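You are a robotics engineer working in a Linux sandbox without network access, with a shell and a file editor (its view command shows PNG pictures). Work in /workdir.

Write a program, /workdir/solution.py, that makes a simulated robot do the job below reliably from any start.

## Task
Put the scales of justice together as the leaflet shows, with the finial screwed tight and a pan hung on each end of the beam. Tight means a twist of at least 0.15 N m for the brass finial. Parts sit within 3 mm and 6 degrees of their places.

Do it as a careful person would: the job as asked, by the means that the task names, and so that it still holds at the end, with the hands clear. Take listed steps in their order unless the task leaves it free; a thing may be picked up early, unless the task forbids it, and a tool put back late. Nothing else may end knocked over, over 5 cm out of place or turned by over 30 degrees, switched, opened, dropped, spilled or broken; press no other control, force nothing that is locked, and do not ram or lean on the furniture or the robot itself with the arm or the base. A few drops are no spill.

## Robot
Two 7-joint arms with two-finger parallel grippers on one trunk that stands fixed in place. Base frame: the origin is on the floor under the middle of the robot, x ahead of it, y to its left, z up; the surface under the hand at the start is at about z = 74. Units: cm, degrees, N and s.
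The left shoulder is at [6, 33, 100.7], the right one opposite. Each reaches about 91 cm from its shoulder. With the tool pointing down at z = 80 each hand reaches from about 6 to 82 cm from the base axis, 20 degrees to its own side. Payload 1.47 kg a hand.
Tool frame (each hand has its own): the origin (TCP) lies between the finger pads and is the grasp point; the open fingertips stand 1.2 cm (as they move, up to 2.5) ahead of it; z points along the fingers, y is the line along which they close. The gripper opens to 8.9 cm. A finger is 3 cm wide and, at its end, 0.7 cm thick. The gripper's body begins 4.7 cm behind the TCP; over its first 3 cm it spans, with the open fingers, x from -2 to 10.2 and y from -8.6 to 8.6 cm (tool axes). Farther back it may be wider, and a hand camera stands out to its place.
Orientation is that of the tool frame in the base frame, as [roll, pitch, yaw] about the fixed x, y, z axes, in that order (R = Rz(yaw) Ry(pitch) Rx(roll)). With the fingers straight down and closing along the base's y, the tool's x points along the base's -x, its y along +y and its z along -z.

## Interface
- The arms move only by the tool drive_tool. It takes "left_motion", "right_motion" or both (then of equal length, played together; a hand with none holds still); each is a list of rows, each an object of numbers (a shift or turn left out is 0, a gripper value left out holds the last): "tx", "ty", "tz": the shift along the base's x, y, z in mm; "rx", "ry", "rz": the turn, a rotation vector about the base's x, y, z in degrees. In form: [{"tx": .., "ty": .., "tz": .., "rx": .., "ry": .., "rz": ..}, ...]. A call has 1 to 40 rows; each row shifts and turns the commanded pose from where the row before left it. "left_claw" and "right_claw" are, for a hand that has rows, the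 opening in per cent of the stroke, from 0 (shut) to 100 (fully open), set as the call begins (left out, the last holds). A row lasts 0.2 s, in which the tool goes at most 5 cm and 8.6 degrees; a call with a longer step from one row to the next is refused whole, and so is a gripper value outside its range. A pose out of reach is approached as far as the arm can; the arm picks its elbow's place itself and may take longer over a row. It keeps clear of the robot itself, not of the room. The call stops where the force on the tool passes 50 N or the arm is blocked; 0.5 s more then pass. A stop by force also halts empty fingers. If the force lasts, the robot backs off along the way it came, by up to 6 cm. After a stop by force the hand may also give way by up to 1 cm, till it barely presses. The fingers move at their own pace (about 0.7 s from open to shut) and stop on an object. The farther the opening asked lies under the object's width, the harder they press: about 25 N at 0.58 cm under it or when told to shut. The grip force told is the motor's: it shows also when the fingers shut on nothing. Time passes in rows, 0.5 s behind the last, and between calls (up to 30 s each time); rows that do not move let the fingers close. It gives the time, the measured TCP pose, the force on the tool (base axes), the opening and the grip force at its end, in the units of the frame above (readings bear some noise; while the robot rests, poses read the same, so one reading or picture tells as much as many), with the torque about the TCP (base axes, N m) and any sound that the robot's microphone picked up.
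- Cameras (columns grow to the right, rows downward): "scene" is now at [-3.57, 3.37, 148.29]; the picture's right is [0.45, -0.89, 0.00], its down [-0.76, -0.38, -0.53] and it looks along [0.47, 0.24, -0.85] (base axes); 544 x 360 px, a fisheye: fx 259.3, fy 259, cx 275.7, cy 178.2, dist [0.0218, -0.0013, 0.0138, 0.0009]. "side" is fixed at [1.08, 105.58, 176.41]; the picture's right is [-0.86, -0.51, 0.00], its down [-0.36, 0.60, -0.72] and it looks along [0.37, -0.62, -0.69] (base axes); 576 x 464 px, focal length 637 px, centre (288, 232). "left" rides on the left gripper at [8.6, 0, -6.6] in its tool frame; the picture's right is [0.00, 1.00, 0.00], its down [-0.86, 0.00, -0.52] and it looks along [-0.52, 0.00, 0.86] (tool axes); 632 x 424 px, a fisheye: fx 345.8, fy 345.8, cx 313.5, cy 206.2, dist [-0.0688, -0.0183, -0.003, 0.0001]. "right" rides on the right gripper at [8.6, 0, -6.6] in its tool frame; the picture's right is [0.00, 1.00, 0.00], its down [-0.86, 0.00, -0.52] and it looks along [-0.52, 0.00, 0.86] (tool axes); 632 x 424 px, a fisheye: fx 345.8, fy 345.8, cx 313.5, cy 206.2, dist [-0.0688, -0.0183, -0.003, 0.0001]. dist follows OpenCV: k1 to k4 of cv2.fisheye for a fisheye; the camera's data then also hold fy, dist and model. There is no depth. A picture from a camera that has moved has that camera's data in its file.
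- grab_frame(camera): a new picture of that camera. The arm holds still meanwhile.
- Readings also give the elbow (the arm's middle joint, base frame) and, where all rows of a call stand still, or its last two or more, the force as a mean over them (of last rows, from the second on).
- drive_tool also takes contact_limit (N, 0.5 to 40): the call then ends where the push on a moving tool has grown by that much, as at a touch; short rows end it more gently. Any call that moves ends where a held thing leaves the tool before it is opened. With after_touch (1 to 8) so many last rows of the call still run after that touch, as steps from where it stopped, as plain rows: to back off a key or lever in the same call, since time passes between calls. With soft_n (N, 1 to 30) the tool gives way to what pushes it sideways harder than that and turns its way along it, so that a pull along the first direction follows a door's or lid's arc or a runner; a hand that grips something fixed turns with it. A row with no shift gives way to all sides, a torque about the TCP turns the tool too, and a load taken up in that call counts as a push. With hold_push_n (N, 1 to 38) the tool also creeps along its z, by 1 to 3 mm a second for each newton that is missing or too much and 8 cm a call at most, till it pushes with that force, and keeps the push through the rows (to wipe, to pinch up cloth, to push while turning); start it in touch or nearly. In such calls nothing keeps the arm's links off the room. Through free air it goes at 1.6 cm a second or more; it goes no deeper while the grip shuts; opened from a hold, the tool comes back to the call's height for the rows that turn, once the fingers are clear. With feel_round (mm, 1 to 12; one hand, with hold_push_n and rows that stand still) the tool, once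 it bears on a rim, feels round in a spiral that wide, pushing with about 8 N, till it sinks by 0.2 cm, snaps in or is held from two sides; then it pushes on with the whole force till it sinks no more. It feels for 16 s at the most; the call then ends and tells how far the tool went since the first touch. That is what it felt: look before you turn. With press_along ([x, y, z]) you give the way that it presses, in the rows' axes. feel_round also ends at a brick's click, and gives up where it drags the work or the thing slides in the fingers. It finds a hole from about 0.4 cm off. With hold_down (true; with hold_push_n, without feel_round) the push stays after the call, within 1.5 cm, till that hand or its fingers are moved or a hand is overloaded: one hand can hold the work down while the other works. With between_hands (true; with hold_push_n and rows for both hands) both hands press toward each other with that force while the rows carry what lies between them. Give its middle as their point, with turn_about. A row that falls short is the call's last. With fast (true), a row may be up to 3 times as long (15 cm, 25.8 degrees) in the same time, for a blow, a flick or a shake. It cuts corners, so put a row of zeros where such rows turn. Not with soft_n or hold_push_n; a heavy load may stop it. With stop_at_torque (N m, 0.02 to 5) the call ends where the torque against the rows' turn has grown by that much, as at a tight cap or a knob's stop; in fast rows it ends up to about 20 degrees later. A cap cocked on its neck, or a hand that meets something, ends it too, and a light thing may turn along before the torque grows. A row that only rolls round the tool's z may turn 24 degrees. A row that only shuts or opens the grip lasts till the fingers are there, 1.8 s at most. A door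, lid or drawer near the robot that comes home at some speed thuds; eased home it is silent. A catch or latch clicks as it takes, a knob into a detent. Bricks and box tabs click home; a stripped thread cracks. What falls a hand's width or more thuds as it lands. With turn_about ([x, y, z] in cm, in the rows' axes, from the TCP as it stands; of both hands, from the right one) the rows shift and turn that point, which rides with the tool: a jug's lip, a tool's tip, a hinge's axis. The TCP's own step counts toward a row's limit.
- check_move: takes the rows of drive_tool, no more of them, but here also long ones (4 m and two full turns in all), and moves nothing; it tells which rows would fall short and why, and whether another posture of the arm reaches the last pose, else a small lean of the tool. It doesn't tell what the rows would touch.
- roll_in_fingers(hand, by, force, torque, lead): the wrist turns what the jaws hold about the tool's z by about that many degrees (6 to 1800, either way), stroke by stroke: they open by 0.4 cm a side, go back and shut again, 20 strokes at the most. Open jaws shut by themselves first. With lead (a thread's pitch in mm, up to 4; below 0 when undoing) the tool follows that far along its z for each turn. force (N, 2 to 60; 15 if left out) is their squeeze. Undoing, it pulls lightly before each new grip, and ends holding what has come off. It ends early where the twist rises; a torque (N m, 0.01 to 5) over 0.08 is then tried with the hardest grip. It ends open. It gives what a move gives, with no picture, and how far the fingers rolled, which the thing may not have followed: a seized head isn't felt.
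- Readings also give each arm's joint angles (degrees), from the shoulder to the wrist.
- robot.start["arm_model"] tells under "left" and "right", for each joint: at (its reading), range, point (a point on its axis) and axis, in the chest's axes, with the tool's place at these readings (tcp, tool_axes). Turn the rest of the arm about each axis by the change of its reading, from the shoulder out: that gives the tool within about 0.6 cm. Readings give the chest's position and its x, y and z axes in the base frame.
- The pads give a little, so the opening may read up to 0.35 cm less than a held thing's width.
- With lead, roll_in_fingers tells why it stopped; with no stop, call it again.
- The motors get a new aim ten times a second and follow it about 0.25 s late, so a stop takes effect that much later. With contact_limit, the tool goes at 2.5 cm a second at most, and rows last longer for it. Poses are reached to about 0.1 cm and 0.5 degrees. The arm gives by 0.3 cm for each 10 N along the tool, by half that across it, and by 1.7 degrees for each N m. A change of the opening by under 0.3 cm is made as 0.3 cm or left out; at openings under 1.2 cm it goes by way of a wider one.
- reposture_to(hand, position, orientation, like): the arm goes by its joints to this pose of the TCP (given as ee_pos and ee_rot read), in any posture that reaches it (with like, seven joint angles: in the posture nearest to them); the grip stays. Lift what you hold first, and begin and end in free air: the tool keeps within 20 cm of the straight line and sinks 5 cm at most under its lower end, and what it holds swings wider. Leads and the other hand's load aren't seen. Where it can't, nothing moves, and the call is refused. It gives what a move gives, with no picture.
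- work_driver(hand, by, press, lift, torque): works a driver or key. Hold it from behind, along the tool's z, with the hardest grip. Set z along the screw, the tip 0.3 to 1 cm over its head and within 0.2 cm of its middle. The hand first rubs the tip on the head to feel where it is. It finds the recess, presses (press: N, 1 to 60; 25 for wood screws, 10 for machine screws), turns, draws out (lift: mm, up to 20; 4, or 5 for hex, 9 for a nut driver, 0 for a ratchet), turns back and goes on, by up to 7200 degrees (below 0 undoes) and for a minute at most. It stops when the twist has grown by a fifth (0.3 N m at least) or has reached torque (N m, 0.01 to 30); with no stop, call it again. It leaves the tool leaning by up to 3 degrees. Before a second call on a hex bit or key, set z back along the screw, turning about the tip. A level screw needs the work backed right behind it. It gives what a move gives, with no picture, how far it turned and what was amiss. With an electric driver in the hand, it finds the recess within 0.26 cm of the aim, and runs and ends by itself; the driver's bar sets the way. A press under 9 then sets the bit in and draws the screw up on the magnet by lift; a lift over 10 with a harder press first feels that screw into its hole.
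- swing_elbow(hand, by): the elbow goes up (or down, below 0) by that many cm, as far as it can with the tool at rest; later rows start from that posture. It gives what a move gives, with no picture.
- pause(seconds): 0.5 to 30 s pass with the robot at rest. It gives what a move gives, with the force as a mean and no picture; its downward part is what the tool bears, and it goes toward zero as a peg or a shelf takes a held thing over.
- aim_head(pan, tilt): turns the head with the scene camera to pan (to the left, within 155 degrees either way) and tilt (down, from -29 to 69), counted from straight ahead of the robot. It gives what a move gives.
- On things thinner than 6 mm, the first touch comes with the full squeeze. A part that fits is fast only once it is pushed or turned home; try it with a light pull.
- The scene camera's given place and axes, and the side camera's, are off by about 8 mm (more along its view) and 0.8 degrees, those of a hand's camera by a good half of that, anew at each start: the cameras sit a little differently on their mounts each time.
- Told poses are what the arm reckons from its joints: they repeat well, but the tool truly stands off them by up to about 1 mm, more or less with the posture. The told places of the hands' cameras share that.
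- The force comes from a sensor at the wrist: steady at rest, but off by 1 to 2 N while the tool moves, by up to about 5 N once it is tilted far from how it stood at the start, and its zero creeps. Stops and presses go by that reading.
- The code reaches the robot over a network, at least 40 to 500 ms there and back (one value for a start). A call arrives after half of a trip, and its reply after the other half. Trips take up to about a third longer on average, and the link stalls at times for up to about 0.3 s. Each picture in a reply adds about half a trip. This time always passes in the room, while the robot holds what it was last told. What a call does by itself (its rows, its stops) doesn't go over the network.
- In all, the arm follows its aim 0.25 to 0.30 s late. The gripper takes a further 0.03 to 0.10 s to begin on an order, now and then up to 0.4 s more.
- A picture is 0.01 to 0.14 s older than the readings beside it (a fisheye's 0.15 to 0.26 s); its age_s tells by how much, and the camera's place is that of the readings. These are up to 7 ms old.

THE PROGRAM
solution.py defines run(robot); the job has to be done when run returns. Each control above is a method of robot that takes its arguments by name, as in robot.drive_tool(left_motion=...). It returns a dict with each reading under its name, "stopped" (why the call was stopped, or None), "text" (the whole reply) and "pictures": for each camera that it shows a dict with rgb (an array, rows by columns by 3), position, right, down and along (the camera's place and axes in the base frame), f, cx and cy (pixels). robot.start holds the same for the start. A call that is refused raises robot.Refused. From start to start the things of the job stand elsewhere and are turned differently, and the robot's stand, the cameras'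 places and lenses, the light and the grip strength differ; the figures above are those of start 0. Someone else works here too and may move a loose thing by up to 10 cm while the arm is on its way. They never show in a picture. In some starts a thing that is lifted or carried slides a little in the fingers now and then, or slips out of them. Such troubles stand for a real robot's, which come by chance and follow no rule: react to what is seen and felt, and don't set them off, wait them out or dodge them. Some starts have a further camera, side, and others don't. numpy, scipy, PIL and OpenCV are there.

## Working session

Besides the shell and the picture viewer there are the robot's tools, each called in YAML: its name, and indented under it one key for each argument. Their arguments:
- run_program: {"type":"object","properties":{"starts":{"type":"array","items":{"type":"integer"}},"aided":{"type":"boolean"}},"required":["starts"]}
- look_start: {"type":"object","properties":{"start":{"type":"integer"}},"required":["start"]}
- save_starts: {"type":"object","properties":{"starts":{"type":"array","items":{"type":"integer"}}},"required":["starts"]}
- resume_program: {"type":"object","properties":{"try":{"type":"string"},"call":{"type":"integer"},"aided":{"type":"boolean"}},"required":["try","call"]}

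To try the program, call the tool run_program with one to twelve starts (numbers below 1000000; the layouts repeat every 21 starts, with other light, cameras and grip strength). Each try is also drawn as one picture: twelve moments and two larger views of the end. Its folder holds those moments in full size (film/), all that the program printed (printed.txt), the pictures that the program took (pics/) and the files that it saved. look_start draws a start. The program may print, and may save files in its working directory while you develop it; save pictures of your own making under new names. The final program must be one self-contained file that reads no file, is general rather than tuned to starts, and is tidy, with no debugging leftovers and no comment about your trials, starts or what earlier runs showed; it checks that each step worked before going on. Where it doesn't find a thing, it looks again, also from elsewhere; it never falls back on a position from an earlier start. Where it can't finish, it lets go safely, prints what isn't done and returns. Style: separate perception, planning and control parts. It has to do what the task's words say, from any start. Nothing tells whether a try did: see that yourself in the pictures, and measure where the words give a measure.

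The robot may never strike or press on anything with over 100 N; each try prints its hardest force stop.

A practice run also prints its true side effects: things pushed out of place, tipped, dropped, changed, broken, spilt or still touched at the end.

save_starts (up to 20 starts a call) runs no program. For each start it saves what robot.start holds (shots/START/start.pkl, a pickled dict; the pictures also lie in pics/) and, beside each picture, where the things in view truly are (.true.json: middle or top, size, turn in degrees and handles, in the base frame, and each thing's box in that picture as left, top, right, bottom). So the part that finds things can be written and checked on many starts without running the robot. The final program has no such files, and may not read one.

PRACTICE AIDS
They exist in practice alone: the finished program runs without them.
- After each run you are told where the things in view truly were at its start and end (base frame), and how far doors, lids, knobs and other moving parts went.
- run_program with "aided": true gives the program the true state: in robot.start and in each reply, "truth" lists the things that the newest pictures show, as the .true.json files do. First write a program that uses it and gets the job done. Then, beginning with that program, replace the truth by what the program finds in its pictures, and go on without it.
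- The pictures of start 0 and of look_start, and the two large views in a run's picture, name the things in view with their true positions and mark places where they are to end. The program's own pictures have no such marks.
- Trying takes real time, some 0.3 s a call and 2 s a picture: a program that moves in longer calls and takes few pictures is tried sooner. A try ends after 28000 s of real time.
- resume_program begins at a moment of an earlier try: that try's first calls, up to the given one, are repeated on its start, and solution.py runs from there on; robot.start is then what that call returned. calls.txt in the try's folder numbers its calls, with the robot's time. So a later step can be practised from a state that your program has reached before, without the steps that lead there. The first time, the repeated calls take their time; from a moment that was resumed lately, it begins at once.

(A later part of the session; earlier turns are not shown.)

run_program:
  starts: [102,109,57,119,127,129,33,63,35,58,54,41]
  aided: true

```text
start 102: the program ran to its end; ended at 779 s after 285 calls; force stops 0; side effects: none; picture: runs/047_start102/film.png
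truly, at the start (base frame, cm): marble plinth middle [68.5, 5.4, 82.2], turned -9.0 degrees; reeded column middle [67.9, 33.0, 79.5], turned 103.0 degrees; balance beam middle [75.1, -11.6, 75.2], turned 108.0 degrees; hanging pan middle [73.2, 22.6, 78.3], turned -8.0 degrees; hanging pan middle [61.0, -25.1, 78.3], turned 92.0 degrees; brass finial middle [53.2, 13.0, 75.2], turned 128.0 degrees
truly, at the end (base frame, cm): marble plinth middle [62.5, 5.5, 82.2], turned -9.0 degrees; reeded column middle [62.5, 5.4, 82.5], turned 104.0 degrees; balance beam middle [62.6, 5.4, 89.2], turned 171.0 degrees; hanging pan middle [71.0, 4.1, 85.8], turned -12.0 degrees; hanging pan middle [54.2, 6.7, 85.8], turned 171.0 degrees; brass finial middle [62.5, 5.5, 90.9], turned 27.0 degrees
finial DROP | finial DROP | The scales are put together.
VERDICT OK [0.16 3.  ]

start 109: the program ran to its end; ended at 806 s after 268 calls; force stops 0; side effects: none; picture: runs/047_start109/film.png
truly, at the start (base frame, cm): marble plinth middle [66.0, 13.1, 82.2], turned -96.0 degrees; reeded column middle [71.7, 30.9, 79.5], turned -142.0 degrees; balance beam middle [61.3, -6.2, 75.2], turned 104.0 degrees; hanging pan middle [72.3, 40.7, 78.3], turned 85.0 degrees; hanging pan middle [48.2, 18.5, 78.3], turned -33.0 degrees; brass finial middle [61.7, 53.0, 75.2], turned -1.0 degrees
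truly, at the end (base frame, cm): marble plinth middle [66.0, 13.1, 82.2], turned -96.0 degrees; reeded column middle [65.9, 13.1, 82.5], turned -75.0 degrees; balance beam middle [66.0, 13.1, 89.2], turned -96.0 degrees; hanging pan middle [66.9, 21.5, 85.8], turned 83.0 degrees; hanging pan middle [65.0, 4.7, 85.8], turned -97.0 degrees; brass finial middle [66.0, 13.1, 90.9], turned -152.0 degrees
beam DROP | fingers closed to 0.0 cm where pan should be | The scales are put together.
VERDICT OK [0.12 1.  ]

start 57: the program ran to its end; ended at 843 s after 289 calls; force stops 0; side effects: none; picture: runs/047_start57/film.png
truly, at the start (base frame, cm): marble plinth middle [69.3, 12.2, 82.2], turned 162.0 degrees; reeded column middle [71.0, 24.1, 79.5], turned -61.0 degrees; balance beam middle [77.9, -5.5, 75.2], turned 85.0 degrees; hanging pan middle [54.0, 25.7, 78.3], turned 164.0 degrees; hanging pan middle [57.1, -7.7, 78.3], turned 79.0 degrees; brass finial middle [58.1, 6.1, 75.2], turned -75.0 degrees
truly, at the end (base frame, cm): marble plinth middle [69.3, 12.3, 82.2], turned 136.0 degrees; reeded column middle [69.3, 12.2, 82.5], turned -111.0 degrees; balance beam middle [69.2, 12.3, 89.2], turned -43.0 degrees; hanging pan middle [75.4, 6.4, 85.8], turned 137.0 degrees; hanging pan middle [63.1, 18.1, 85.8], turned 137.0 degrees; brass finial middle [69.3, 12.3, 90.9], turned -171.0 degrees
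column DROP | beam DROP | pan DROP | The scales are put together.
VERDICT OK [0.14 1.  ]

start 119: the program ran to its end; ended at 548 s after 180 calls; force stops 0; side effects: none; picture: runs/047_start119/film.png
truly, at the start (base frame, cm): marble plinth middle [53.5, 11.9, 82.2], turned 136.0 degrees; reeded column middle [72.9, 25.7, 79.5], turned -65.0 degrees; balance beam middle [53.7, -18.7, 75.2], turned 141.0 degrees; hanging pan middle [75.6, 8.9, 78.3], turned 81.0 degrees; hanging pan middle [68.8, -1.0, 78.3], turned 113.0 degrees; brass finial middle [62.8, 24.1, 75.2], turned 156.0 degrees
truly, at the end (base frame, cm): marble plinth middle [53.3, 12.0, 82.2], turned 135.0 degrees; reeded column middle [53.3, 12.1, 82.5], turned -113.0 degrees; balance beam middle [53.4, 12.0, 89.2], turned 134.0 degrees; hanging pan middle [47.3, 18.2, 85.8], turned 134.0 degrees; hanging pan middle [59.3, 6.0, 85.8], turned 134.0 degrees; brass finial middle [53.3, 12.0, 90.9], turned -117.0 degrees
The scales are put together.
VERDICT OK [0.19 1.  ]

start 127: the program ran to its end; ended at 953 s after 340 calls; force stops 0; side effects: none; picture: runs/047_start127/film.png
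truly, at the start (base frame, cm): marble plinth middle [59.0, 25.1, 82.2], turned 112.0 degrees; reeded column middle [57.7, 39.0, 79.5], turned 55.0 degrees; balance beam middle [57.7, -1.6, 75.2], turned 73.0 degrees; hanging pan middle [42.3, 24.2, 78.3], turned -116.0 degrees; hanging pan middle [73.9, 27.4, 78.3], turned -65.0 degrees; brass finial middle [69.0, 59.1, 75.2], turned 104.0 degrees
truly, at the end (base frame, cm): marble plinth middle [59.0, 25.1, 82.2], turned 112.0 degrees; reeded column middle [59.1, 25.1, 82.5], turned 134.0 degrees; balance beam middle [59.0, 25.1, 89.2], turned -69.0 degrees; hanging pan middle [55.9, 33.0, 85.8], turned -69.0 degrees; hanging pan middle [62.1, 17.2, 85.8], turned -69.0 degrees; brass finial middle [59.0, 25.1, 90.9], turned -96.0 degrees
column DROP | column DROP | column DROP | column DROP | The scales are put together.
VERDICT OK [0.1 1. ]

start 129: the program ran to its end; ended at 616 s after 213 calls; force stops 0; side effects: none; picture: runs/047_start129/film.png
truly, at the start (base frame, cm): marble plinth middle [50.8, 32.4, 82.2], turned -134.0 degrees; reeded column middle [72.1, 12.8, 79.5], turned -125.0 degrees; balance beam middle [66.4, 0.4, 75.2], turned -41.0 degrees; hanging pan middle [53.4, 11.2, 78.3], turned 86.0 degrees; hanging pan middle [44.3, -15.0, 78.3], turned -26.0 degrees; brass finial middle [77.0, 28.8, 75.2], turned -13.0 degrees
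truly, at the end (base frame, cm): marble plinth middle [50.7, 32.4, 82.2], turned -134.0 degrees; reeded column middle [50.7, 32.4, 82.5], turned -77.0 degrees; balance beam middle [50.7, 32.4, 89.2], turned 46.0 degrees; hanging pan middle [44.9, 26.3, 85.8], turned 46.0 degrees; hanging pan middle [56.6, 38.5, 85.8], turned -133.0 degrees; brass finial middle [50.7, 32.4, 90.9], turned -39.0 degrees
finial DROP | The scales are put together.
VERDICT OK [0.11 1.  ]

start 33: the program ran to its end; ended at 1304 s after 384 calls; force stops 0; side effects: none; picture: runs/047_start33/film.png
truly, at the start (base frame, cm): marble plinth middle [67.3, 26.1, 82.2], turned 8.0 degrees; reeded column middle [56.6, 9.3, 79.5], turned -103.0 degrees; balance beam middle [70.1, 12.4, 75.2], turned -7.0 degrees; hanging pan middle [70.5, 51.1, 78.3], turned 138.0 degrees; hanging pan middle [62.2, -8.1, 78.3], turned 46.0 degrees; brass finial middle [47.1, 18.1, 75.2], turned 80.0 degrees
truly, at the end (base frame, cm): marble plinth middle [66.0, 26.4, 82.2], turned -10.0 degrees; reeded column middle [66.0, 26.5, 82.5], turned -123.0 degrees; balance beam middle [66.0, 26.4, 89.2], turned -11.0 degrees; hanging pan middle [57.6, 28.0, 85.8], turned -9.0 degrees; hanging pan middle [76.7, 23.7, 76.2], turned -162.0 degrees; brass finial middle [66.0, 26.4, 90.9], turned 130.0 degrees
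pan DROP | pan DROP | left hand stayed 0.6 cm and 0 degrees short (stopped in row 17 (left hand): force on tool changed by as much as was asked; commanded pose now lies on row's line, as far along as tool got) | left hand stayed 0.6 cm and 0 degrees short (stopped in row 17 (left hand): force on tool changed by as much as was asked; commanded pose now lies on row's line, as far along as tool got) | left hand stayed 0.6 cm and 0 degrees short (stopped in row 17 (left hand): force on tool changed by as much as was asked; commanded pose now lies on row's line, as far along as tool got) | left hand stayed 0.5 cm and 0 degrees short (stopped in row 17 (left hand): force on tool changed by as much as was asked; commanded pose now lies on row's line, as far along as tool got) | left hand stayed 0.6 cm and 0 degrees short (stopped in row 17 (left hand): force on tool changed by as much as was asked; commanded pose now lies on row's line, as far along as tool got) | left hand stayed 0.6 cm and 0 degrees short (stopped in row 17 (left hand): force on tool changed by as much as was asked; commanded pose now lies on row's line, as far along as tool got) | left hand stayed 0.6 cm and 0 degrees short (stopped in row 17 (left hand): force on tool changed by as much as was asked; commanded pose now lies on row's line, as far along as tool got) | left hand stayed 0.6 cm and 0 degrees short (stopped in row 17 (left hand): force on tool changed by as much as was asked; commanded pose now lies o
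VERDICT FAIL [  9.95 106.  ]

start 63: the program ran to its end; ended at 996 s after 367 calls; force stops 0; side effects: none; picture: runs/047_start63/film.png
truly, at the start (base frame, cm): marble plinth middle [66.9, 18.5, 82.2], turned -72.0 degrees; reeded column middle [76.3, 30.9, 79.5], turned -131.0 degrees; balance beam middle [46.7, 16.6, 75.2], turned 3.0 degrees; hanging pan middle [59.5, 62.9, 78.3], turned -24.0 degrees; hanging pan middle [54.7, -2.0, 78.3], turned 138.0 degrees; brass finial middle [66.5, 37.7, 75.2], turned 56.0 degrees
truly, at the end (base frame, cm): marble plinth middle [66.9, 18.4, 82.2], turned -72.0 degrees; reeded column middle [66.8, 18.4, 82.5], turned 157.0 degrees; balance beam middle [66.9, 18.5, 89.2], turned -72.0 degrees; hanging pan middle [69.4, 10.4, 85.8], turned 108.0 degrees; hanging pan middle [64.2, 26.5, 85.8], turned 108.0 degrees; brass finial middle [66.9, 18.4, 90.9], turned -94.0 degrees
beam DROP | finial DROP | pan DROP | pan DROP | pan cannot be brought there as it is held | The scales are put together.
VERDICT OK [0.15 0.  ]

start 35: the program ran to its end; ended at 1028 s after 376 calls; force stops 0; side effects: none; picture: runs/047_start35/film.png
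truly, at the start (base frame, cm): marble plinth middle [53.5, 11.9, 82.2], turned 136.0 degrees; reeded column middle [72.9, 25.7, 79.5], turned -65.0 degrees; balance beam middle [53.7, -18.7, 75.2], turned 141.0 degrees; hanging pan middle [75.6, 8.9, 78.3], turned 81.0 degrees; hanging pan middle [68.8, -1.0, 78.3], turned 113.0 degrees; brass finial middle [62.8, 24.1, 75.2], turned 156.0 degrees
truly, at the end (base frame, cm): marble plinth middle [53.5, 11.9, 82.2], turned 136.0 degrees; reeded column middle [53.5, 11.9, 82.5], turned -94.0 degrees; balance beam middle [53.5, 11.9, 89.2], turned 136.0 degrees; hanging pan middle [47.4, 17.8, 85.8], turned 135.0 degrees; hanging pan middle [59.5, 6.0, 85.8], turned 136.0 degrees; brass finial middle [53.5, 11.9, 90.9], turned -124.0 degrees
column DROP | pan DROP | pan DROP | The scales are put together.
VERDICT OK [0.11 1.  ]

start 58: the program ran to its end; ended at 543 s after 172 calls; force stops 0; side effects: none; picture: runs/047_start58/film.png
truly, at the start (base frame, cm): marble plinth middle [53.8, -8.2, 82.2], turned 80.0 degrees; reeded column middle [66.1, 29.8, 79.5], turned 146.0 degrees; balance beam middle [70.7, -7.2, 75.2], turned 120.0 degrees; hanging pan middle [47.3, 20.3, 78.3], turned -180.0 degrees; hanging pan middle [52.8, -24.6, 78.3], turned 53.0 degrees; brass finial middle [67.0, 11.9, 75.2], turned 149.0 degrees
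truly, at the end (base frame, cm): marble plinth middle [53.7, -8.2, 82.2], turned 79.0 degrees; reeded column middle [53.7, -8.1, 82.5], turned -138.0 degrees; balance beam middle [53.7, -8.1, 89.2], turned -100.0 degrees; hanging pan middle [55.2, 0.2, 85.8], turned -101.0 degrees; hanging pan middle [52.3, -16.4, 85.8], turned 79.0 degrees; brass finial middle [53.7, -8.2, 90.9], turned 122.0 degrees
The scales are put together.
VERDICT OK [0.26 1.  ]

start 54: the program ran to its end; ended at 713 s after 266 calls; force stops 0; side effects: none; picture: runs/047_start54/film.png
truly, at the start (base frame, cm): marble plinth middle [67.3, 26.1, 82.2], turned 8.0 degrees; reeded column middle [56.6, 9.2, 79.5], turned -103.0 degrees; balance beam middle [70.1, 12.4, 75.2], turned -7.0 degrees; hanging pan middle [70.5, 51.1, 78.3], turned 138.0 degrees; hanging pan middle [62.2, -8.1, 78.3], turned 46.0 degrees; brass finial middle [47.2, 18.1, 75.2], turned 80.0 degrees
truly, at the end (base frame, cm): marble plinth middle [67.3, 26.1, 82.2], turned 8.0 degrees; reeded column middle [67.4, 26.1, 82.5], turned -98.0 degrees; balance beam middle [67.3, 26.1, 89.2], turned 8.0 degrees; hanging pan middle [75.7, 27.2, 85.8], turned -172.0 degrees; hanging pan middle [59.0, 25.0, 85.8], turned 8.0 degrees; brass finial middle [67.3, 26.1, 90.9], turned 155.0 degrees
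pan DROP | pan DROP | The scales are put together.
VERDICT OK [0.14 0.  ]

start 41: the program ran to its end; ended at 637 s after 230 calls; force stops 0; side effects: none; picture: runs/047_start41/film.png
truly, at the start (base frame, cm): marble plinth middle [64.3, 14.3, 82.2], turned 17.0 degrees; reeded column middle [56.4, 43.5, 79.5], turned 65.0 degrees; balance beam middle [45.4, 7.7, 75.2], turned -178.0 degrees; hanging pan middle [65.3, 33.3, 78.3], turned -74.0 degrees; hanging pan middle [70.1, -15.0, 78.3], turned -60.0 degrees; brass finial middle [63.9, 43.3, 75.2], turned -55.0 degrees
truly, at the end (base frame, cm): marble plinth middle [64.3, 14.3, 82.2], turned 17.0 degrees; reeded column middle [64.2, 14.4, 82.5], turned 83.0 degrees; balance beam middle [64.2, 14.3, 89.2], turned -164.0 degrees; hanging pan middle [56.1, 11.9, 85.8], turned -163.0 degrees; hanging pan middle [72.3, 16.8, 85.8], turned -164.0 degrees; brass finial middle [64.3, 14.3, 90.9], turned -142.0 degrees
pan DROP | The scales are put together.
VERDICT OK [0.14 1.  ]
```

```bash
cd /workdir && ls && wc -l src/*.py && ls runs/047_start33 | head -50 && tail -150 runs/047_start33/out.txt
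```

```text
__pycache__
arm.png
arm_ov.py
base.py
build.sh
cover.py
dev.py
drops.py
ed.py
exp1.py
exp2.py
exp3.py
exp4.py
exp5.py
fit1.py
fit2.py
fitdev.py
force.py
gaps.py
kin.py
layouts.pkl
log.py
m119.png
m91.png
mk1.txt
mk2.txt
mk3.txt
mock.py
mont.py
o91a.png
o91b.png
pans.py
pics
r109.py
r91.py
raw.py
rect.py
regress.py
res109.py
rg0.txt
rg1.txt
runs
s91.pkl
shots
show.sh
solution.py
solution_035.py
solution_040.py
solution_044.py
src
src_031
src_035
src_040
src_044
start0
t.py
t102.py
t2.py
t3.py
t91.py
v
xlib.py
z102.png
   115 src/a_geometry.py
   238 src/b_shapes.py
   270 src/c_vision.py
   493 src/d_scene.py
   101 src/e_kinematics.py
   146 src/f_grasps.py
   407 src/g_planner.py
   108 src/h_control.py
   635 src/i_job.py
  2513 total
calls.txt
film
film.png
out.txt
pics
printed.txt
solution.py
view001.pkl
view002.pkl
view003.pkl
view004.pkl
view005.pkl
view006.pkl
view007.pkl
view008.pkl
view009.pkl
view010.pkl
view011.pkl
view012.pkl
view013.pkl
view014.pkl
view015.pkl
view016.pkl
view017.pkl
view018.pkl
view019.pkl
view020.pkl
view021.pkl
view022.pkl
view023.pkl
view024.pkl
view025.pkl
view026.pkl
view027.pkl
view028.pkl
view029.pkl
view030.pkl
view031.pkl
view032.pkl
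view033.pkl
view034.pkl
view035.pkl
view036.pkl
view037.pkl
view038.pkl
view039.pkl
view040.pkl
view041.pkl
view042.pkl
view043.pkl
the left hand stayed 0.6 cm and 0 degrees short (stopped in row 17 (left hand): the force on the tool changed by as much as was asked; the commanded pose now lies on the row's line, as far along as the tool got)
  choose (13.7s) pan cost 26.7 left w2.20 tool [76.07 28.25 77.07] tilt 33 -> table [ 54.   -24.    73.98] yaw 0.0 lean 0.0
   #286 t=909 drive {'left_motion': 10} -> p[75.47, 32.55, 83.77] r[179.9, 32.7, 96.5] F[-0.1, 1.0, 1.1] T0.02 w3.84 J[-12, 56, 4, 58, 32, 70, 75] 
  route (0.0s) to [75.56 32.53 83.81]: 1
   #287 t=910 drive {'left_motion': 1} -> p[75.49, 32.54, 83.81] r[179.9, 32.7, 96.5] F[0.1, 1.2, 1.3] T0.0 w3.84 J[-12, 56, 4, 58, 32, 71, 75] 
  view 60 call 289
  _fitted (0.1s) pan False [77.15 19.39 77.48] yaw -160.6 lean 106.6 fit 0.86 rise -0.00
   #290 t=913 drive {'left_motion': 1} -> p[75.64, 32.03, 83.05] r[179.9, 32.7, 96.4] F[0.0, 1.1, 1.5] T0.02 w3.84 J[-11, 57, 4, 58, 32, 70, 75] 
   #291 t=917 drive {'left_motion': 17, 'contact_limit': 6.0} -> p[76.01, 28.57, 77.57] r[180.0, 32.7, 97.0] F[-0.3, 1.5, 2.1] T0.02 w3.87 J[-8, 61, 5, 59, 33, 63, 75] left joints allow a turn about the tool's z of: [270.0, -100.0] | stopped in row 17 (left hand): the force on the tool changed by as much as was asked; the commanded pose now lies on the row's line, as far along as the tool got
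the left hand stayed 0.6 cm and 0 degrees short (stopped in row 17 (left hand): the force on the tool changed by as much as was asked; the commanded pose now lies on the row's line, as far along as the tool got)
  choose (13.5s) pan cost 29.1 left w2.20 tool [76.08 28.25 77.07] tilt 33 -> table [ 54.   -24.    73.98] yaw 0.0 lean 0.0
   #292 t=933 drive {'left_motion': 10} -> p[75.57, 32.59, 83.84] r[179.8, 32.7, 97.0] F[-0.2, 0.9, 1.0] T0.04 w3.84 J[-11, 56, 4, 58, 32, 70, 76] 
  route (0.0s) to [75.57 32.53 83.81]: 1
   #293 t=934 drive {'left_motion': 1} -> p[75.56, 32.56, 83.81] r[179.9, 32.7, 97.0] F[-0.2, 0.8, 1.1] T0.04 w3.84 J[-11, 56, 4, 58, 32, 70, 76] 
  view 61 call 295
  _fitted (0.1s) pan False [77.13 19.41 77.48] yaw -160.6 lean 106.6 fit 0.84 rise -0.00
   #296 t=937 drive {'left_motion': 1} -> p[75.59, 31.99, 83.0] r[179.8, 32.2, 96.4] F[-0.2, 0.8, 1.5] T0.04 w3.84 J[-11, 57, 4, 58, 31, 69, 75] 
   #297 t=941 drive {'left_motion': 17, 'contact_limit': 6.0} -> p[76.04, 28.55, 77.58] r[180.0, 32.7, 96.9] F[-0.7, 1.3, 2.3] T0.04 w3.87 J[-8, 61, 5, 59, 33, 63, 75] left joints allow a turn about the tool's z of: [270.0, -100.0] | stopped in row 17 (left hand): the force on the tool changed by as much as was asked; the commanded pose now lies on the row's line, as far along as the tool got
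the left hand stayed 0.6 cm and 0 degrees short (stopped in row 17 (left hand): the force on the tool changed by as much as was asked; the commanded pose now lies on the row's line, as far along as the tool got)
  choose (13.7s) pan cost 31.7 left w2.20 tool [76.06 28.27 77.07] tilt 33 -> table [ 54.   -24.    73.98] yaw 0.0 lean 0.0
   #298 t=958 drive {'left_motion': 10} -> p[75.5, 32.57, 83.8] r[179.9, 32.7, 96.9] F[0.0, 0.8, 1.1] T0.03 w3.84 J[-12, 56, 4, 59, 32, 70, 75] 
  route (0.0s) to [75.55 32.55 83.81]: 1
   #299 t=959 drive {'left_motion': 1} -> p[75.5, 32.54, 83.78] r[179.9, 32.7, 96.9] F[-0.1, 0.9, 1.1] T0.03 w3.84 J[-11, 56, 4, 58, 32, 70, 75] 
  view 62 call 301
  _fitted (0.1s) pan False [77.14 19.39 77.48] yaw -160.6 lean 106.6 fit 0.88 rise -0.00
   #302 t=962 drive {'left_motion': 1} -> p[75.67, 31.92, 83.04] r[179.9, 32.7, 96.9] F[-0.2, 0.8, 1.3] T0.05 w3.84 J[-11, 57, 4, 58, 32, 69, 75] 
   #303 t=966 drive {'left_motion': 17, 'contact_limit': 6.0} -> p[76.05, 28.5, 77.58] r[180.0, 32.7, 96.9] F[-0.4, 1.3, 2.2] T0.02 w3.87 J[-8, 62, 5, 59, 33, 63, 75] left joints allow a turn about the tool's z of: [270.0, -100.0] | stopped in row 17 (left hand): the force on the tool changed by as much as was asked; the commanded pose now lies on the row's line, as far along as the tool got
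the left hand stayed 0.6 cm and 0 degrees short (stopped in row 17 (left hand): the force on the tool changed by as much as was asked; the commanded pose now lies on the row's line, as far along as the tool got)
  choose (16.1s) pan cost 34.1 left w2.20 tool [76.08 28.25 77.07] tilt 33 -> table [ 54.   -24.    73.98] yaw 0.0 lean 0.0
   #304 t=985 drive {'left_motion': 10} -> p[75.57, 32.53, 83.83] r[179.8, 32.2, 96.4] F[-0.1, 0.8, 1.2] T0.05 w3.84 J[-11, 56, 4, 58, 31, 70, 75] 
  route (0.0s) to [75.56 32.53 83.81]: 1
   #305 t=986 drive {'left_motion': 1} -> p[75.57, 32.52, 83.8] r[179.8, 32.2, 96.4] F[-0.3, 0.7, 1.0] T0.06 w3.84 J[-11, 56, 4, 58, 31, 70, 75] 
  view 63 call 307
  _fitted (0.1s) pan False [77.14 19.41 77.48] yaw -160.6 lean 106.6 fit 0.87 rise -0.00
   #308 t=988 drive {'left_motion': 1} -> p[75.61, 32.0, 83.03] r[179.8, 32.8, 96.9] F[-0.1, 0.8, 1.2] T0.03 w3.84 J[-11, 57, 4, 59, 32, 69, 75] 
   #309 t=993 drive {'left_motion': 17, 'contact_limit': 6.0} -> p[76.04, 28.51, 77.58] r[180.0, 32.7, 96.9] F[-0.6, 1.0, 2.1] T0.02 w3.87 J[-8, 61, 5, 59, 33, 63, 75] left joints allow a turn about the tool's z of: [270.0, -100.0] | stopped in row 17 (left hand): the force on the tool changed by as much as was asked; the commanded pose now lies on the row's line, as far along as the tool got
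the left hand stayed 0.6 cm and 0 degrees short (stopped in row 17 (left hand): the force on the tool changed by as much as was asked; the commanded pose now lies on the row's line, as far along as the tool got)
  choose (17.5s) pan cost 36.6 left w2.20 tool [76.08 28.27 77.07] tilt 33 -> table [ 54.   -24.    73.98] yaw 0.0 lean 0.0
   #310 t=1013 drive {'left_motion': 10} -> p[75.58, 32.55, 83.82] r[179.8, 32.7, 96.9] F[0.2, 0.7, 1.4] T0.01 w3.84 J[-11, 56, 4, 58, 32, 70, 75] 
  route (0.0s) to [75.57 32.55 83.81]: 1
   #311 t=1014 drive {'left_motion': 1} -> p[75.57, 32.54, 83.79] r[179.8, 32.7, 96.9] F[-0.1, 0.7, 1.3] T0.03 w3.84 J[-11, 56, 4, 58, 32, 70, 75] 
  view 64 call 313
  _fitted (0.1s) pan False [77.16 19.39 77.48] yaw -160.5 lean 106.6 fit 0.86 rise -0.00
   #314 t=1017 drive {'left_motion': 1} -> p[75.57, 31.9, 82.99] r[179.9, 32.2, 96.9] F[0.3, 0.6, 0.9] T0.01 w3.84 J[-11, 56, 4, 59, 32, 69, 76] 
   #315 t=1021 drive {'left_motion': 16, 'contact_limit': 6.0} -> p[76.04, 28.6, 77.58] r[180.0, 32.2, 96.9] F[-0.2, 1.1, 2.4] T0.03 w3.87 J[-8, 61, 4, 59, 32, 63, 75] left joints allow a turn about the tool's z of: [270.0, -100.0] | stopped in row 16 (left hand): the force on the tool changed by as much as was asked; the commanded pose now lies on the row's line, as far along as the tool got
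the left hand stayed 0.6 cm and 0 degrees short (stopped in row 16 (left hand): the force on the tool changed by as much as was asked; the commanded pose now lies on the row's line, as far along as the tool got)
  choose (13.9s) pan cost 39.1 left w2.20 tool [76.08 28.25 77.07] tilt 33 -> table [ 54.   -24.    73.98] yaw 0.0 lean 0.0
   #316 t=1038 drive {'left_motion': 10} -> p[75.51, 32.46, 83.8] r[179.9, 32.7, 96.9] F[-0.3, 0.5, 0.9] T0.05 w3.84 J[-11, 56, 4, 58, 32, 70, 76] 
  route (0.0s) to [75.56 32.53 83.81]: 1
   #317 t=1038 drive {'left_motion': 1} -> p[75.54, 32.47, 83.8] r[180.0, 32.7, 96.9] F[0.0, 0.7, 1.1] T0.03 w3.84 J[-11, 56, 4, 58, 32, 70, 76] 
  view 65 call 319
  _fitted (0.1s) pan False [77.15 19.41 77.48] yaw -160.6 lean 106.6 fit 0.87 rise -0.00
   #320 t=1041 drive {'left_motion': 1} -> p[75.6, 31.93, 83.0] r[180.0, 32.7, 96.9] F[-0.2, 0.7, 1.1] T0.04 w3.84 J[-11, 57, 4, 59, 32, 69, 75] 
   #321 t=1045 drive {'left_motion': 16, 'contact_limit': 6.0} -> p[76.01, 28.49, 77.55] r[-179.9, 32.7, 96.9] F[-0.7, 1.3, 2.3] T0.04 w3.87 J[-8, 62, 4, 59, 33, 63, 75] left joints allow a turn about the tool's z of: [270.0, -100.0] | stopped in row 16 (left hand): the force on the tool changed by as much as was asked; the commanded pose now lies on the row's line, as far along as the tool got
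the left hand stayed 0.5 cm and 0 degrees short (stopped in row 16 (left hand): the force on the tool changed by as much as was asked; the commanded pose now lies on the row's line, as far along as the tool got)
  choose (14.1s) pan cost 41.6 left w2.20 tool [76.09 28.28 77.07] tilt 33 -> table [ 54.   -24.    73.98] yaw 0.0 lean 0.0
   #322 t=1062 drive {'left_motion': 10} -> p[75.59, 32.57, 83.79] r[-180.0, 32.7, 96.9] F[-0.1, 0.7, 1.1] T0.03 w3.84 J[-11, 56, 4, 58, 32, 70, 76] 
  route (0.0s) to [75.58 32.56 83.81]: 1
   #323 t=1063 drive {'left_motion': 1} -> p[75.57, 32.57, 83.77] r[-180.0, 32.7, 96.9] F[-0.3, 0.9, 1.0] T0.04 w3.84 J[-11, 56, 4, 58, 32, 70, 76] 
  view 66 call 325
  _fitted (0.1s) pan False [77.13 19.38 77.48] yaw -160.6 lean 106.6 fit 0.84 rise -0.00
   #326 t=1066 drive {'left_motion': 1} -> p[75.62, 31.99, 83.01] r[-180.0, 32.8, 96.9] F[-0.3, 1.1, 1.5] T0.04 w3.84 J[-11, 57, 4, 58, 32, 69, 75] 
   #327 t=1070 drive {'left_motion': 17, 'contact_limit': 6.0} -> p[76.03, 28.56, 77.58] r[-179.9, 32.7, 96.9] F[-0.5, 1.2, 2.3] T0.01 w3.87 J[-8, 62, 4, 59, 33, 63, 75] left joints allow a turn about the tool's z of: [270.0, -100.0] | stopped in row 17 (left hand): the force on the tool changed by as much as was asked; the commanded pose now lies on the row's line, as far along as the tool got
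the left hand stayed 0.6 cm and 0 degrees short (stopped in row 17 (left hand): the force on the tool changed by as much as was asked; the commanded pose now lies on the row's line, as far along as the tool got)
  choose (15.4s) pan cost 44.2 left w2.20 tool [76.06 28.25 77.07] tilt 33 -> table [ 54.   -24.    73.98] yaw 0.0 lean 0.0
   #328 t=1088 drive {'left_motion': 10} -> p[75.59, 32.54, 83.82] r[-180.0, 32.7, 96.9] F[-0.2, 0.8, 1.1] T0.04 w3.84 J[-11, 56, 4, 58, 32, 70, 76] 
  route (0.0s) to [75.55 32.53 83.81]: 1
   #329 t=1089 drive {'left_motion': 1} -> p[75.59, 32.51, 83.81] r[-180.0, 32.7, 96.9] F[-0.3, 0.8, 1.1] T0.05 w3.84 J[-11, 56, 4, 58, 32, 70, 76] 
  view 67 call 331
  _fitted (0.1s) pan False [77.13 19.41 77.48] yaw -160.6 lean 106.6 fit 0.85 rise -0.00
   #332 t=1092 drive {'left_motion': 1} -> p[75.67, 32.0, 83.01] r[179.8, 32.7, 96.3] F[0.0, 0.9, 1.2] T0.03 w3.84 J[-11, 57, 4, 58, 32, 70, 75] 
   #333 t=1096 drive {'left_motion': 17, 'contact_limit': 6.0} -> p[76.11, 28.54, 77.58] r[179.9, 32.7, 96.4] F[-0.4, 1.0, 1.8] T0.04 w3.87 J[-8, 62, 5, 58, 32, 64, 75] left joints allow a turn about the tool's z of: [270.0, -100.0] | stopped in row 17 (left hand): the force on the tool changed by as much as was asked; the commanded pose now lies on the row's line, as far along as the tool got
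the left hand stayed 0.6 cm and 0 degrees short (stopped in row 17 (left hand): the force on the tool changed by as much as was asked; the commanded pose now lies on the row's line, as far along as the tool got)
  choose (14.6s) pan cost 46.6 left w2.20 tool [76.07 28.27 77.07] tilt 33 -> table [ 54.   -24.    73.98] yaw 0.0 lean 0.0
   #334 t=1114 drive {'left_motion': 10} -> p[75.47, 32.56, 83.81] r[179.9, 32.7, 96.9] F[0.1, 0.9, 1.0] T0.02 w3.84 J[-11, 56, 4, 59, 32, 70, 75] 
  route (0.0s) to [75.56 32.55 83.81]: 1
   #335 t=1114 drive {'left_motion': 1} -> p[75.48, 32.54, 83.79] r[179.9, 32.7, 96.9] F[-0.2, 0.7, 1.0] T0.04 w3.84 J[-11, 56, 4, 58, 32, 70, 75] 
  view 68 call 337
  _fitted (0.1s) pan False [77.15 19.38 77.48] yaw -160.5 lean 106.6 fit 0.85 rise -0.00
   #338 t=1117 drive {'left_motion': 1} -> p[75.54, 32.01, 83.01] r[179.9, 32.8, 96.9] F[-0.4, 0.8, 1.1] T0.04 w3.84 J[-11, 56, 4, 59, 32, 69, 75] 
   #339 t=1122 drive {'left_motion': 17, 'contact_limit': 6.0} -> p[76.02, 28.52, 77.57] r[180.0, 32.7, 96.9] F[0.4, 1.0, 1.7] T0.04 w3.84 J[-8, 61, 4, 59, 33, 63, 75] left joints allow a turn about the tool's z of: [280.0, -100.0] | stopped in row 17 (left hand): the force on the tool changed by as much as was asked; the commanded pose now lies on the row's line, as far along as the tool got
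the left hand stayed 0.6 cm and 0 degrees short (stopped in row 17 (left hand): the force on the tool changed by as much as was asked; the commanded pose now lies on the row's line, as far along as the tool got)
  choose (14.5s) pan cost 49.1 left w2.20 tool [76.07 28.24 77.07] tilt 33 -> table [ 54.   -24.    73.98] yaw 0.0 lean 0.0
   #340 t=1139 drive {'left_motion': 10} -> p[75.56, 32.53, 83.86] r[179.9, 32.7, 96.9] F[-0.2, 0.8, 1.3] T0.03 w3.84 J[-11, 56, 4, 58, 32, 70, 75] 
  route (0.0s) to [75.55 32.52 83.81]: 1
   #341 t=1140 drive {'left_motion': 1} -> p[75.51, 32.51, 83.82] r[179.9, 32.7, 96.9] F[0.0, 0.7, 1.0] T0.02 w3.84 J[-11, 56, 4, 58, 32, 70, 75] 
  view 69 call 343
  _fitted (0.1s) pan False [77.13 19.38 77.48] yaw -160.6 lean 106.6 fit 0.83 rise -0.00
   #344 t=1142 drive {'left_motion': 1} -> p[75.59, 32.02, 82.96] r[179.9, 32.2, 96.9] F[-0.4, 0.8, 1.2] T0.06 w3.84 J[-11, 57, 4, 59, 32, 69, 76] 
   #345 t=1146 drive {'left_motion': 17, 'contact_limit': 6.0} -> p[76.02, 28.54, 77.58] r[180.0, 32.7, 96.9] F[0.2, 1.5, 2.2] T0.0 w3.84 J[-8, 61, 4, 59, 33, 63, 75] left joints allow a turn about the tool's z of: [280.0, -100.0] | stopped in row 17 (left hand): the force on the tool changed by as much as was asked; the commanded pose now lies on the row's line, as far along as the tool got
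the left hand stayed 0.6 cm and 0 degrees short (stopped in row 17 (left hand): the force on the tool changed by as much as was asked; the commanded pose now lies on the row's line, as far along as the tool got)
  choose (15.1s) pan cost 51.7 left w2.20 tool [76.07 28.24 77.07] tilt 33 -> table [ 54.   -24.    73.98] yaw 0.0 lean 0.0
   #346 t=1164 drive {'left_motion': 10} -> p[75.5, 32.58, 83.84] r[179.9, 32.7, 96.9] F[-0.1, 0.6, 1.1] T0.03 w3.84 J[-11, 56, 4, 58, 32, 70, 75] 
  route (0.0s) to [75.56 32.52 83.81]: 1
   #347 t=1165 drive {'left_motion': 1} -> p[75.49, 32.54, 83.82] r[179.9, 32.7, 96.9] F[-0.1, 0.8, 1.1] T0.02 w3.84 J[-11, 56, 4, 58, 32, 70, 75] 
  view 70 call 349
  _fitted (0.1s) pan False [77.14 19.39 77.48] yaw -160.6 lean 106.6 fit 0.84 rise -0.00
   #350 t=1168 drive {'left_motion': 1} -> p[75.59, 31.96, 83.0] r[179.9, 32.7, 96.9] F[-0.1, 0.8, 1.3] T0.04 w3.84 J[-11, 57, 4, 59, 32, 69, 75] 
   #351 t=1172 drive {'left_motion': 17, 'contact_limit': 6.0} -> p[76.01, 28.55, 77.58] r[180.0, 32.7, 96.9] F[-0.2, 1.4, 2.2] T0.01 w3.87 J[-8, 61, 4, 59, 33, 63, 75] left joints allow a turn about the tool's z of: [270.0, -100.0] | stopped in row 17 (left hand): the force on the tool changed by as much as was asked; the commanded pose now lies on the row's line, as far along as the tool got
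the left hand stayed 0.6 cm and 0 degrees short (stopped in row 17 (left hand): the force on the tool changed by as much as was asked; the commanded pose now lies on the row's line, as far along as the tool got)
  choose (13.6s) pan cost 54.1 left w2.20 tool [76.07 28.25 77.07] tilt 33 -> table [ 54.   -24.    73.98] yaw 0.0 lean 0.0
   #352 t=1189 drive {'left_motion': 10} -> p[75.58, 32.5, 83.82] r[179.8, 32.2, 96.8] F[-0.2, 0.8, 1.1] T0.03 w3.84 J[-11, 56, 3, 58, 32, 70, 76] 
  route (0.0s) to [75.56 32.53 83.81]: 1
   #353 t=1190 drive {'left_motion': 1} -> p[75.57, 32.45, 83.78] r[179.8, 32.3, 96.8] F[-0.2, 0.8, 1.0] T0.03 w3.84 J[-11, 56, 3, 58, 32, 70, 76] 
  view 71 call 355
  _fitted (0.1s) pan False [77.14 19.43 77.48] yaw -160.6 lean 106.6 fit 0.86 rise -0.00
   #356 t=1192 drive {'left_motion': 1} -> p[75.55, 32.01, 83.01] r[179.8, 32.3, 96.8] F[0.0, 0.7, 1.3] T0.02 w3.84 J[-11, 56, 4, 59, 32, 69, 75] 
   #357 t=1197 drive {'left_motion': 17, 'contact_limit': 6.0} -> p[76.0, 28.57, 77.57] r[-179.9, 32.7, 96.9] F[0.0, 1.4, 2.3] T0.01 w3.84 J[-8, 62, 4, 59, 33, 63, 75] left joints allow a turn about the tool's z of: [270.0, -100.0] | stopped in row 17 (left hand): the force on the tool changed by as much as was asked; the commanded pose now lies on the row's line, as far along as the tool got
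the left hand stayed 0.6 cm and 0 degrees short (stopped in row 17 (left hand): the force on the tool changed by as much as was asked; the commanded pose now lies on the row's line, as far along as the tool got)
  choose (13.7s) pan cost 56.6 left w2.20 tool [76.07 28.29 77.07] tilt 33 -> table [ 54.   -24.    73.98] yaw 0.0 lean 0.0
   #358 t=1213 drive {'left_motion': 10} -> p[75.58, 32.61, 83.79] r[179.9, 32.7, 96.9] F[-0.3, 0.9, 1.0] T0.04 w3.84 J[-11, 56, 4, 58, 32, 70, 75] 
  route (0.0s) to [75.56 32.57 83.81]: 1
   #359 t=1214 drive {'left_motion': 1} -> p[75.58, 32.58, 83.79] r[179.9, 32.8, 96.9] F[0.0, 1.0, 1.0] T0.01 w3.84 J[-11, 56, 4, 58, 32, 70, 75] 
  view 72 call 361
  _fitted (0.1s) pan False [77.15 19.39 77.48] yaw -160.5 lean 106.6 fit 0.88 rise -0.00
   #362 t=1217 drive {'left_motion': 1} -> p[75.57, 31.93, 83.0] r[179.9, 32.8, 96.9] F[0.0, 1.1, 1.1] T0.03 w3.84 J[-11, 57, 4, 59, 32, 69, 75] 
   #363 t=1221 drive {'left_motion': 16, 'contact_limit': 6.0} -> p[75.98, 28.47, 77.56] r[-179.9, 32.8, 96.9] F[0.7, 1.2, 1.9] T0.02 w3.84 J[-8, 61, 4, 59, 33, 63, 75] left joints allow a turn about the tool's z of: [270.0, -100.0] | stopped in row 16 (left hand): the force on the tool changed by as much as was asked; the commanded pose now lies on the row's line, as far along as the tool got
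the left hand stayed 0.5 cm and 0 degrees short (stopped in row 16 (left hand): the force on the tool changed by as much as was asked; the commanded pose now lies on the row's line, as far along as the tool got)
  choose (14.4s) pan cost 59.1 left w2.20 tool [76.08 28.26 77.07] tilt 33 -> table [ 54.   -24.    73.98] yaw 0.0 lean 0.0
   #364 t=1238 drive {'left_motion': 10} -> p[75.57, 32.56, 83.76] r[180.0, 32.3, 96.9] F[-0.1, 0.8, 0.9] T0.01 w3.84 J[-11, 56, 3, 58, 32, 70, 76] 
  route (0.0s) to [75.56 32.53 83.81]: 1
   #365 t=1239 drive {'left_motion': 1} -> p[75.55, 32.55, 83.8] r[180.0, 32.3, 96.9] F[-0.2, 0.8, 1.1] T0.02 w3.84 J[-11, 56, 3, 58, 32, 70, 76] 
  view 73 call 367
  _fitted (0.1s) pan False [77.14 19.38 77.48] yaw -160.6 lean 106.6 fit 0.87 rise -0.00
   #368 t=1242 drive {'left_motion': 1} -> p[75.62, 32.01, 82.94] r[180.0, 32.3, 96.9] F[-0.2, 1.1, 0.8] T0.03 w3.84 J[-11, 57, 4, 58, 32, 69, 76] 
   #369 t=1246 drive {'left_motion': 16, 'contact_limit': 6.0} -> p[76.03, 28.54, 77.58] r[-179.9, 32.3, 96.9] F[-0.4, 1.2, 1.9] T0.02 w3.87 J[-8, 61, 4, 59, 32, 63, 75] left joints allow a turn about the tool's z of: [270.0, -100.0] | stopped in row 16 (left hand): the force on the tool changed by as much as was asked; the commanded pose now lies on the row's line, as far along as the tool got
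the left hand stayed 0.6 cm and 0 degrees short (stopped in row 16 (left hand): the force on the tool changed by as much as was asked; the commanded pose now lies on the row's line, as far along as the tool got)
  choose (13.6s) pan cost 61.6 left w2.20 tool [76.08 28.25 77.07] tilt 33 -> table [ 54.   -24.    73.98] yaw 0.0 lean 0.0
   #370 t=1262 drive {'left_motion': 10} -> p[75.48, 32.55, 83.79] r[179.9, 32.8, 96.8] F[0.1, 0.9, 0.7] T0.0 w3.84 J[-12, 56, 4, 58, 32, 70, 75] 
  route (0.0s) to [75.57 32.53 83.81]: 1
   #371 t=1263 drive {'left_motion': 1} -> p[75.58, 32.53, 83.79] r[179.9, 32.8, 96.8] F[-0.2, 0.9, 0.8] T0.03 w3.84 J[-11, 56, 4, 58, 32, 70, 75] 
  view 74 call 373
  _fitted (0.1s) pan False [77.15 19.38 77.48] yaw -160.5 lean 106.6 fit 0.84 rise -0.00
   #374 t=1266 drive {'left_motion': 1} -> p[75.54, 32.02, 82.97] r[179.9, 32.8, 96.8] F[-0.2, 0.9, 1.0] T0.03 w3.84 J[-11, 57, 4, 59, 32, 69, 75] 
   #375 t=1270 drive {'left_motion': 17, 'contact_limit': 6.0} -> p[76.02, 28.52, 77.59] r[-180.0, 32.8, 96.8] F[-0.7, 1.3, 2.0] T0.02 w3.87 J[-8, 62, 4, 59, 33, 63, 75] left joints allow a turn about the tool's z of: [270.0, -100.0] | stopped in row 17 (left hand): the force on the tool changed by as much as was asked; the commanded pose now lies on the row's line, as far along as the tool got
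the left hand stayed 0.6 cm and 0 degrees short (stopped in row 17 (left hand): the force on the tool changed by as much as was asked; the commanded pose now lies on the row's line, as far along as the tool got)
  choose (14.2s) pan cost 64.1 left w2.20 tool [76.08 28.25 77.07] tilt 33 -> table [ 54.   -24.    73.98] yaw 0.0 lean 0.0
   #376 t=1287 drive {'left_motion': 10} -> p[75.49, 32.52, 83.83] r[179.9, 32.8, 96.8] F[-0.1, 0.9, 0.8] T0.02 w3.84 J[-11, 56, 4, 58, 32, 70, 75] 
  route (0.0s) to [75.56 32.52 83.81]: 1
   #377 t=1288 drive {'left_motion': 1} -> p[75.6, 32.51, 83.81] r[179.9, 32.3, 96.8] F[-0.3, 0.9, 0.9] T0.03 w3.84 J[-11, 56, 3, 58, 32, 70, 76] 
  view 75 call 379
  _fitted (0.2s) pan False [77.14 19.43 77.48] yaw -160.6 lean 106.6 fit 0.86 rise -0.00
   #380 t=1291 drive {'left_motion': 1} -> p[75.58, 31.97, 83.04] r[179.8, 32.4, 96.7] F[0.0, 0.9, 1.3] T0.01 w3.84 J[-11, 56, 4, 59, 32, 69, 75] 
   #381 t=1295 drive {'left_motion': 17, 'contact_limit': 6.0} -> p[76.05, 28.61, 77.58] r[180.0, 32.3, 96.8] F[-0.4, 1.3, 2.1] T0.01 w3.87 J[-8, 62, 4, 59, 32, 63, 75] left joints allow a turn about the tool's z of: [270.0, -100.0] | stopped in row 17 (left hand): the force on the tool changed by as much as was asked; the commanded pose now lies on the row's line, as far along as the tool got
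the left hand stayed 0.6 cm and 0 degrees short (stopped in row 17 (left hand): the force on the tool changed by as much as was asked; the commanded pose now lies on the row's line, as far along as the tool got)
   #382 t=1298 drive {'left_motion': 10} -> p[75.55, 32.53, 83.88] r[179.8, 32.9, 96.8] F[-0.2, 0.7, 1.0] T0.02 w3.84 J[-11, 56, 4, 58, 32, 70, 75] 
  route (0.1s) to [ 44.  52. 108.]: 43
   #383 t=1303 drive {'left_motion': 21} -> p[43.96, 51.94, 107.98] r[179.7, 0.1, 0.0] F[-0.2, 0.7, 0.8] T0.02 w3.84 J[-25, -10, -2, 110, 0, 81, -26] 
   #384 t=1304 repos {'hand': 'left', 'position': [44.0, 52.0, 108.0]} -> p[43.96, 51.95, 107.98] r[179.7, 0.1, 0.0] F[-0.2, 0.6, 0.6] T0.01 w3.84 J[-25, -10, -2, 110, 0, 81, -26] 
Not done: pan, inspection
```

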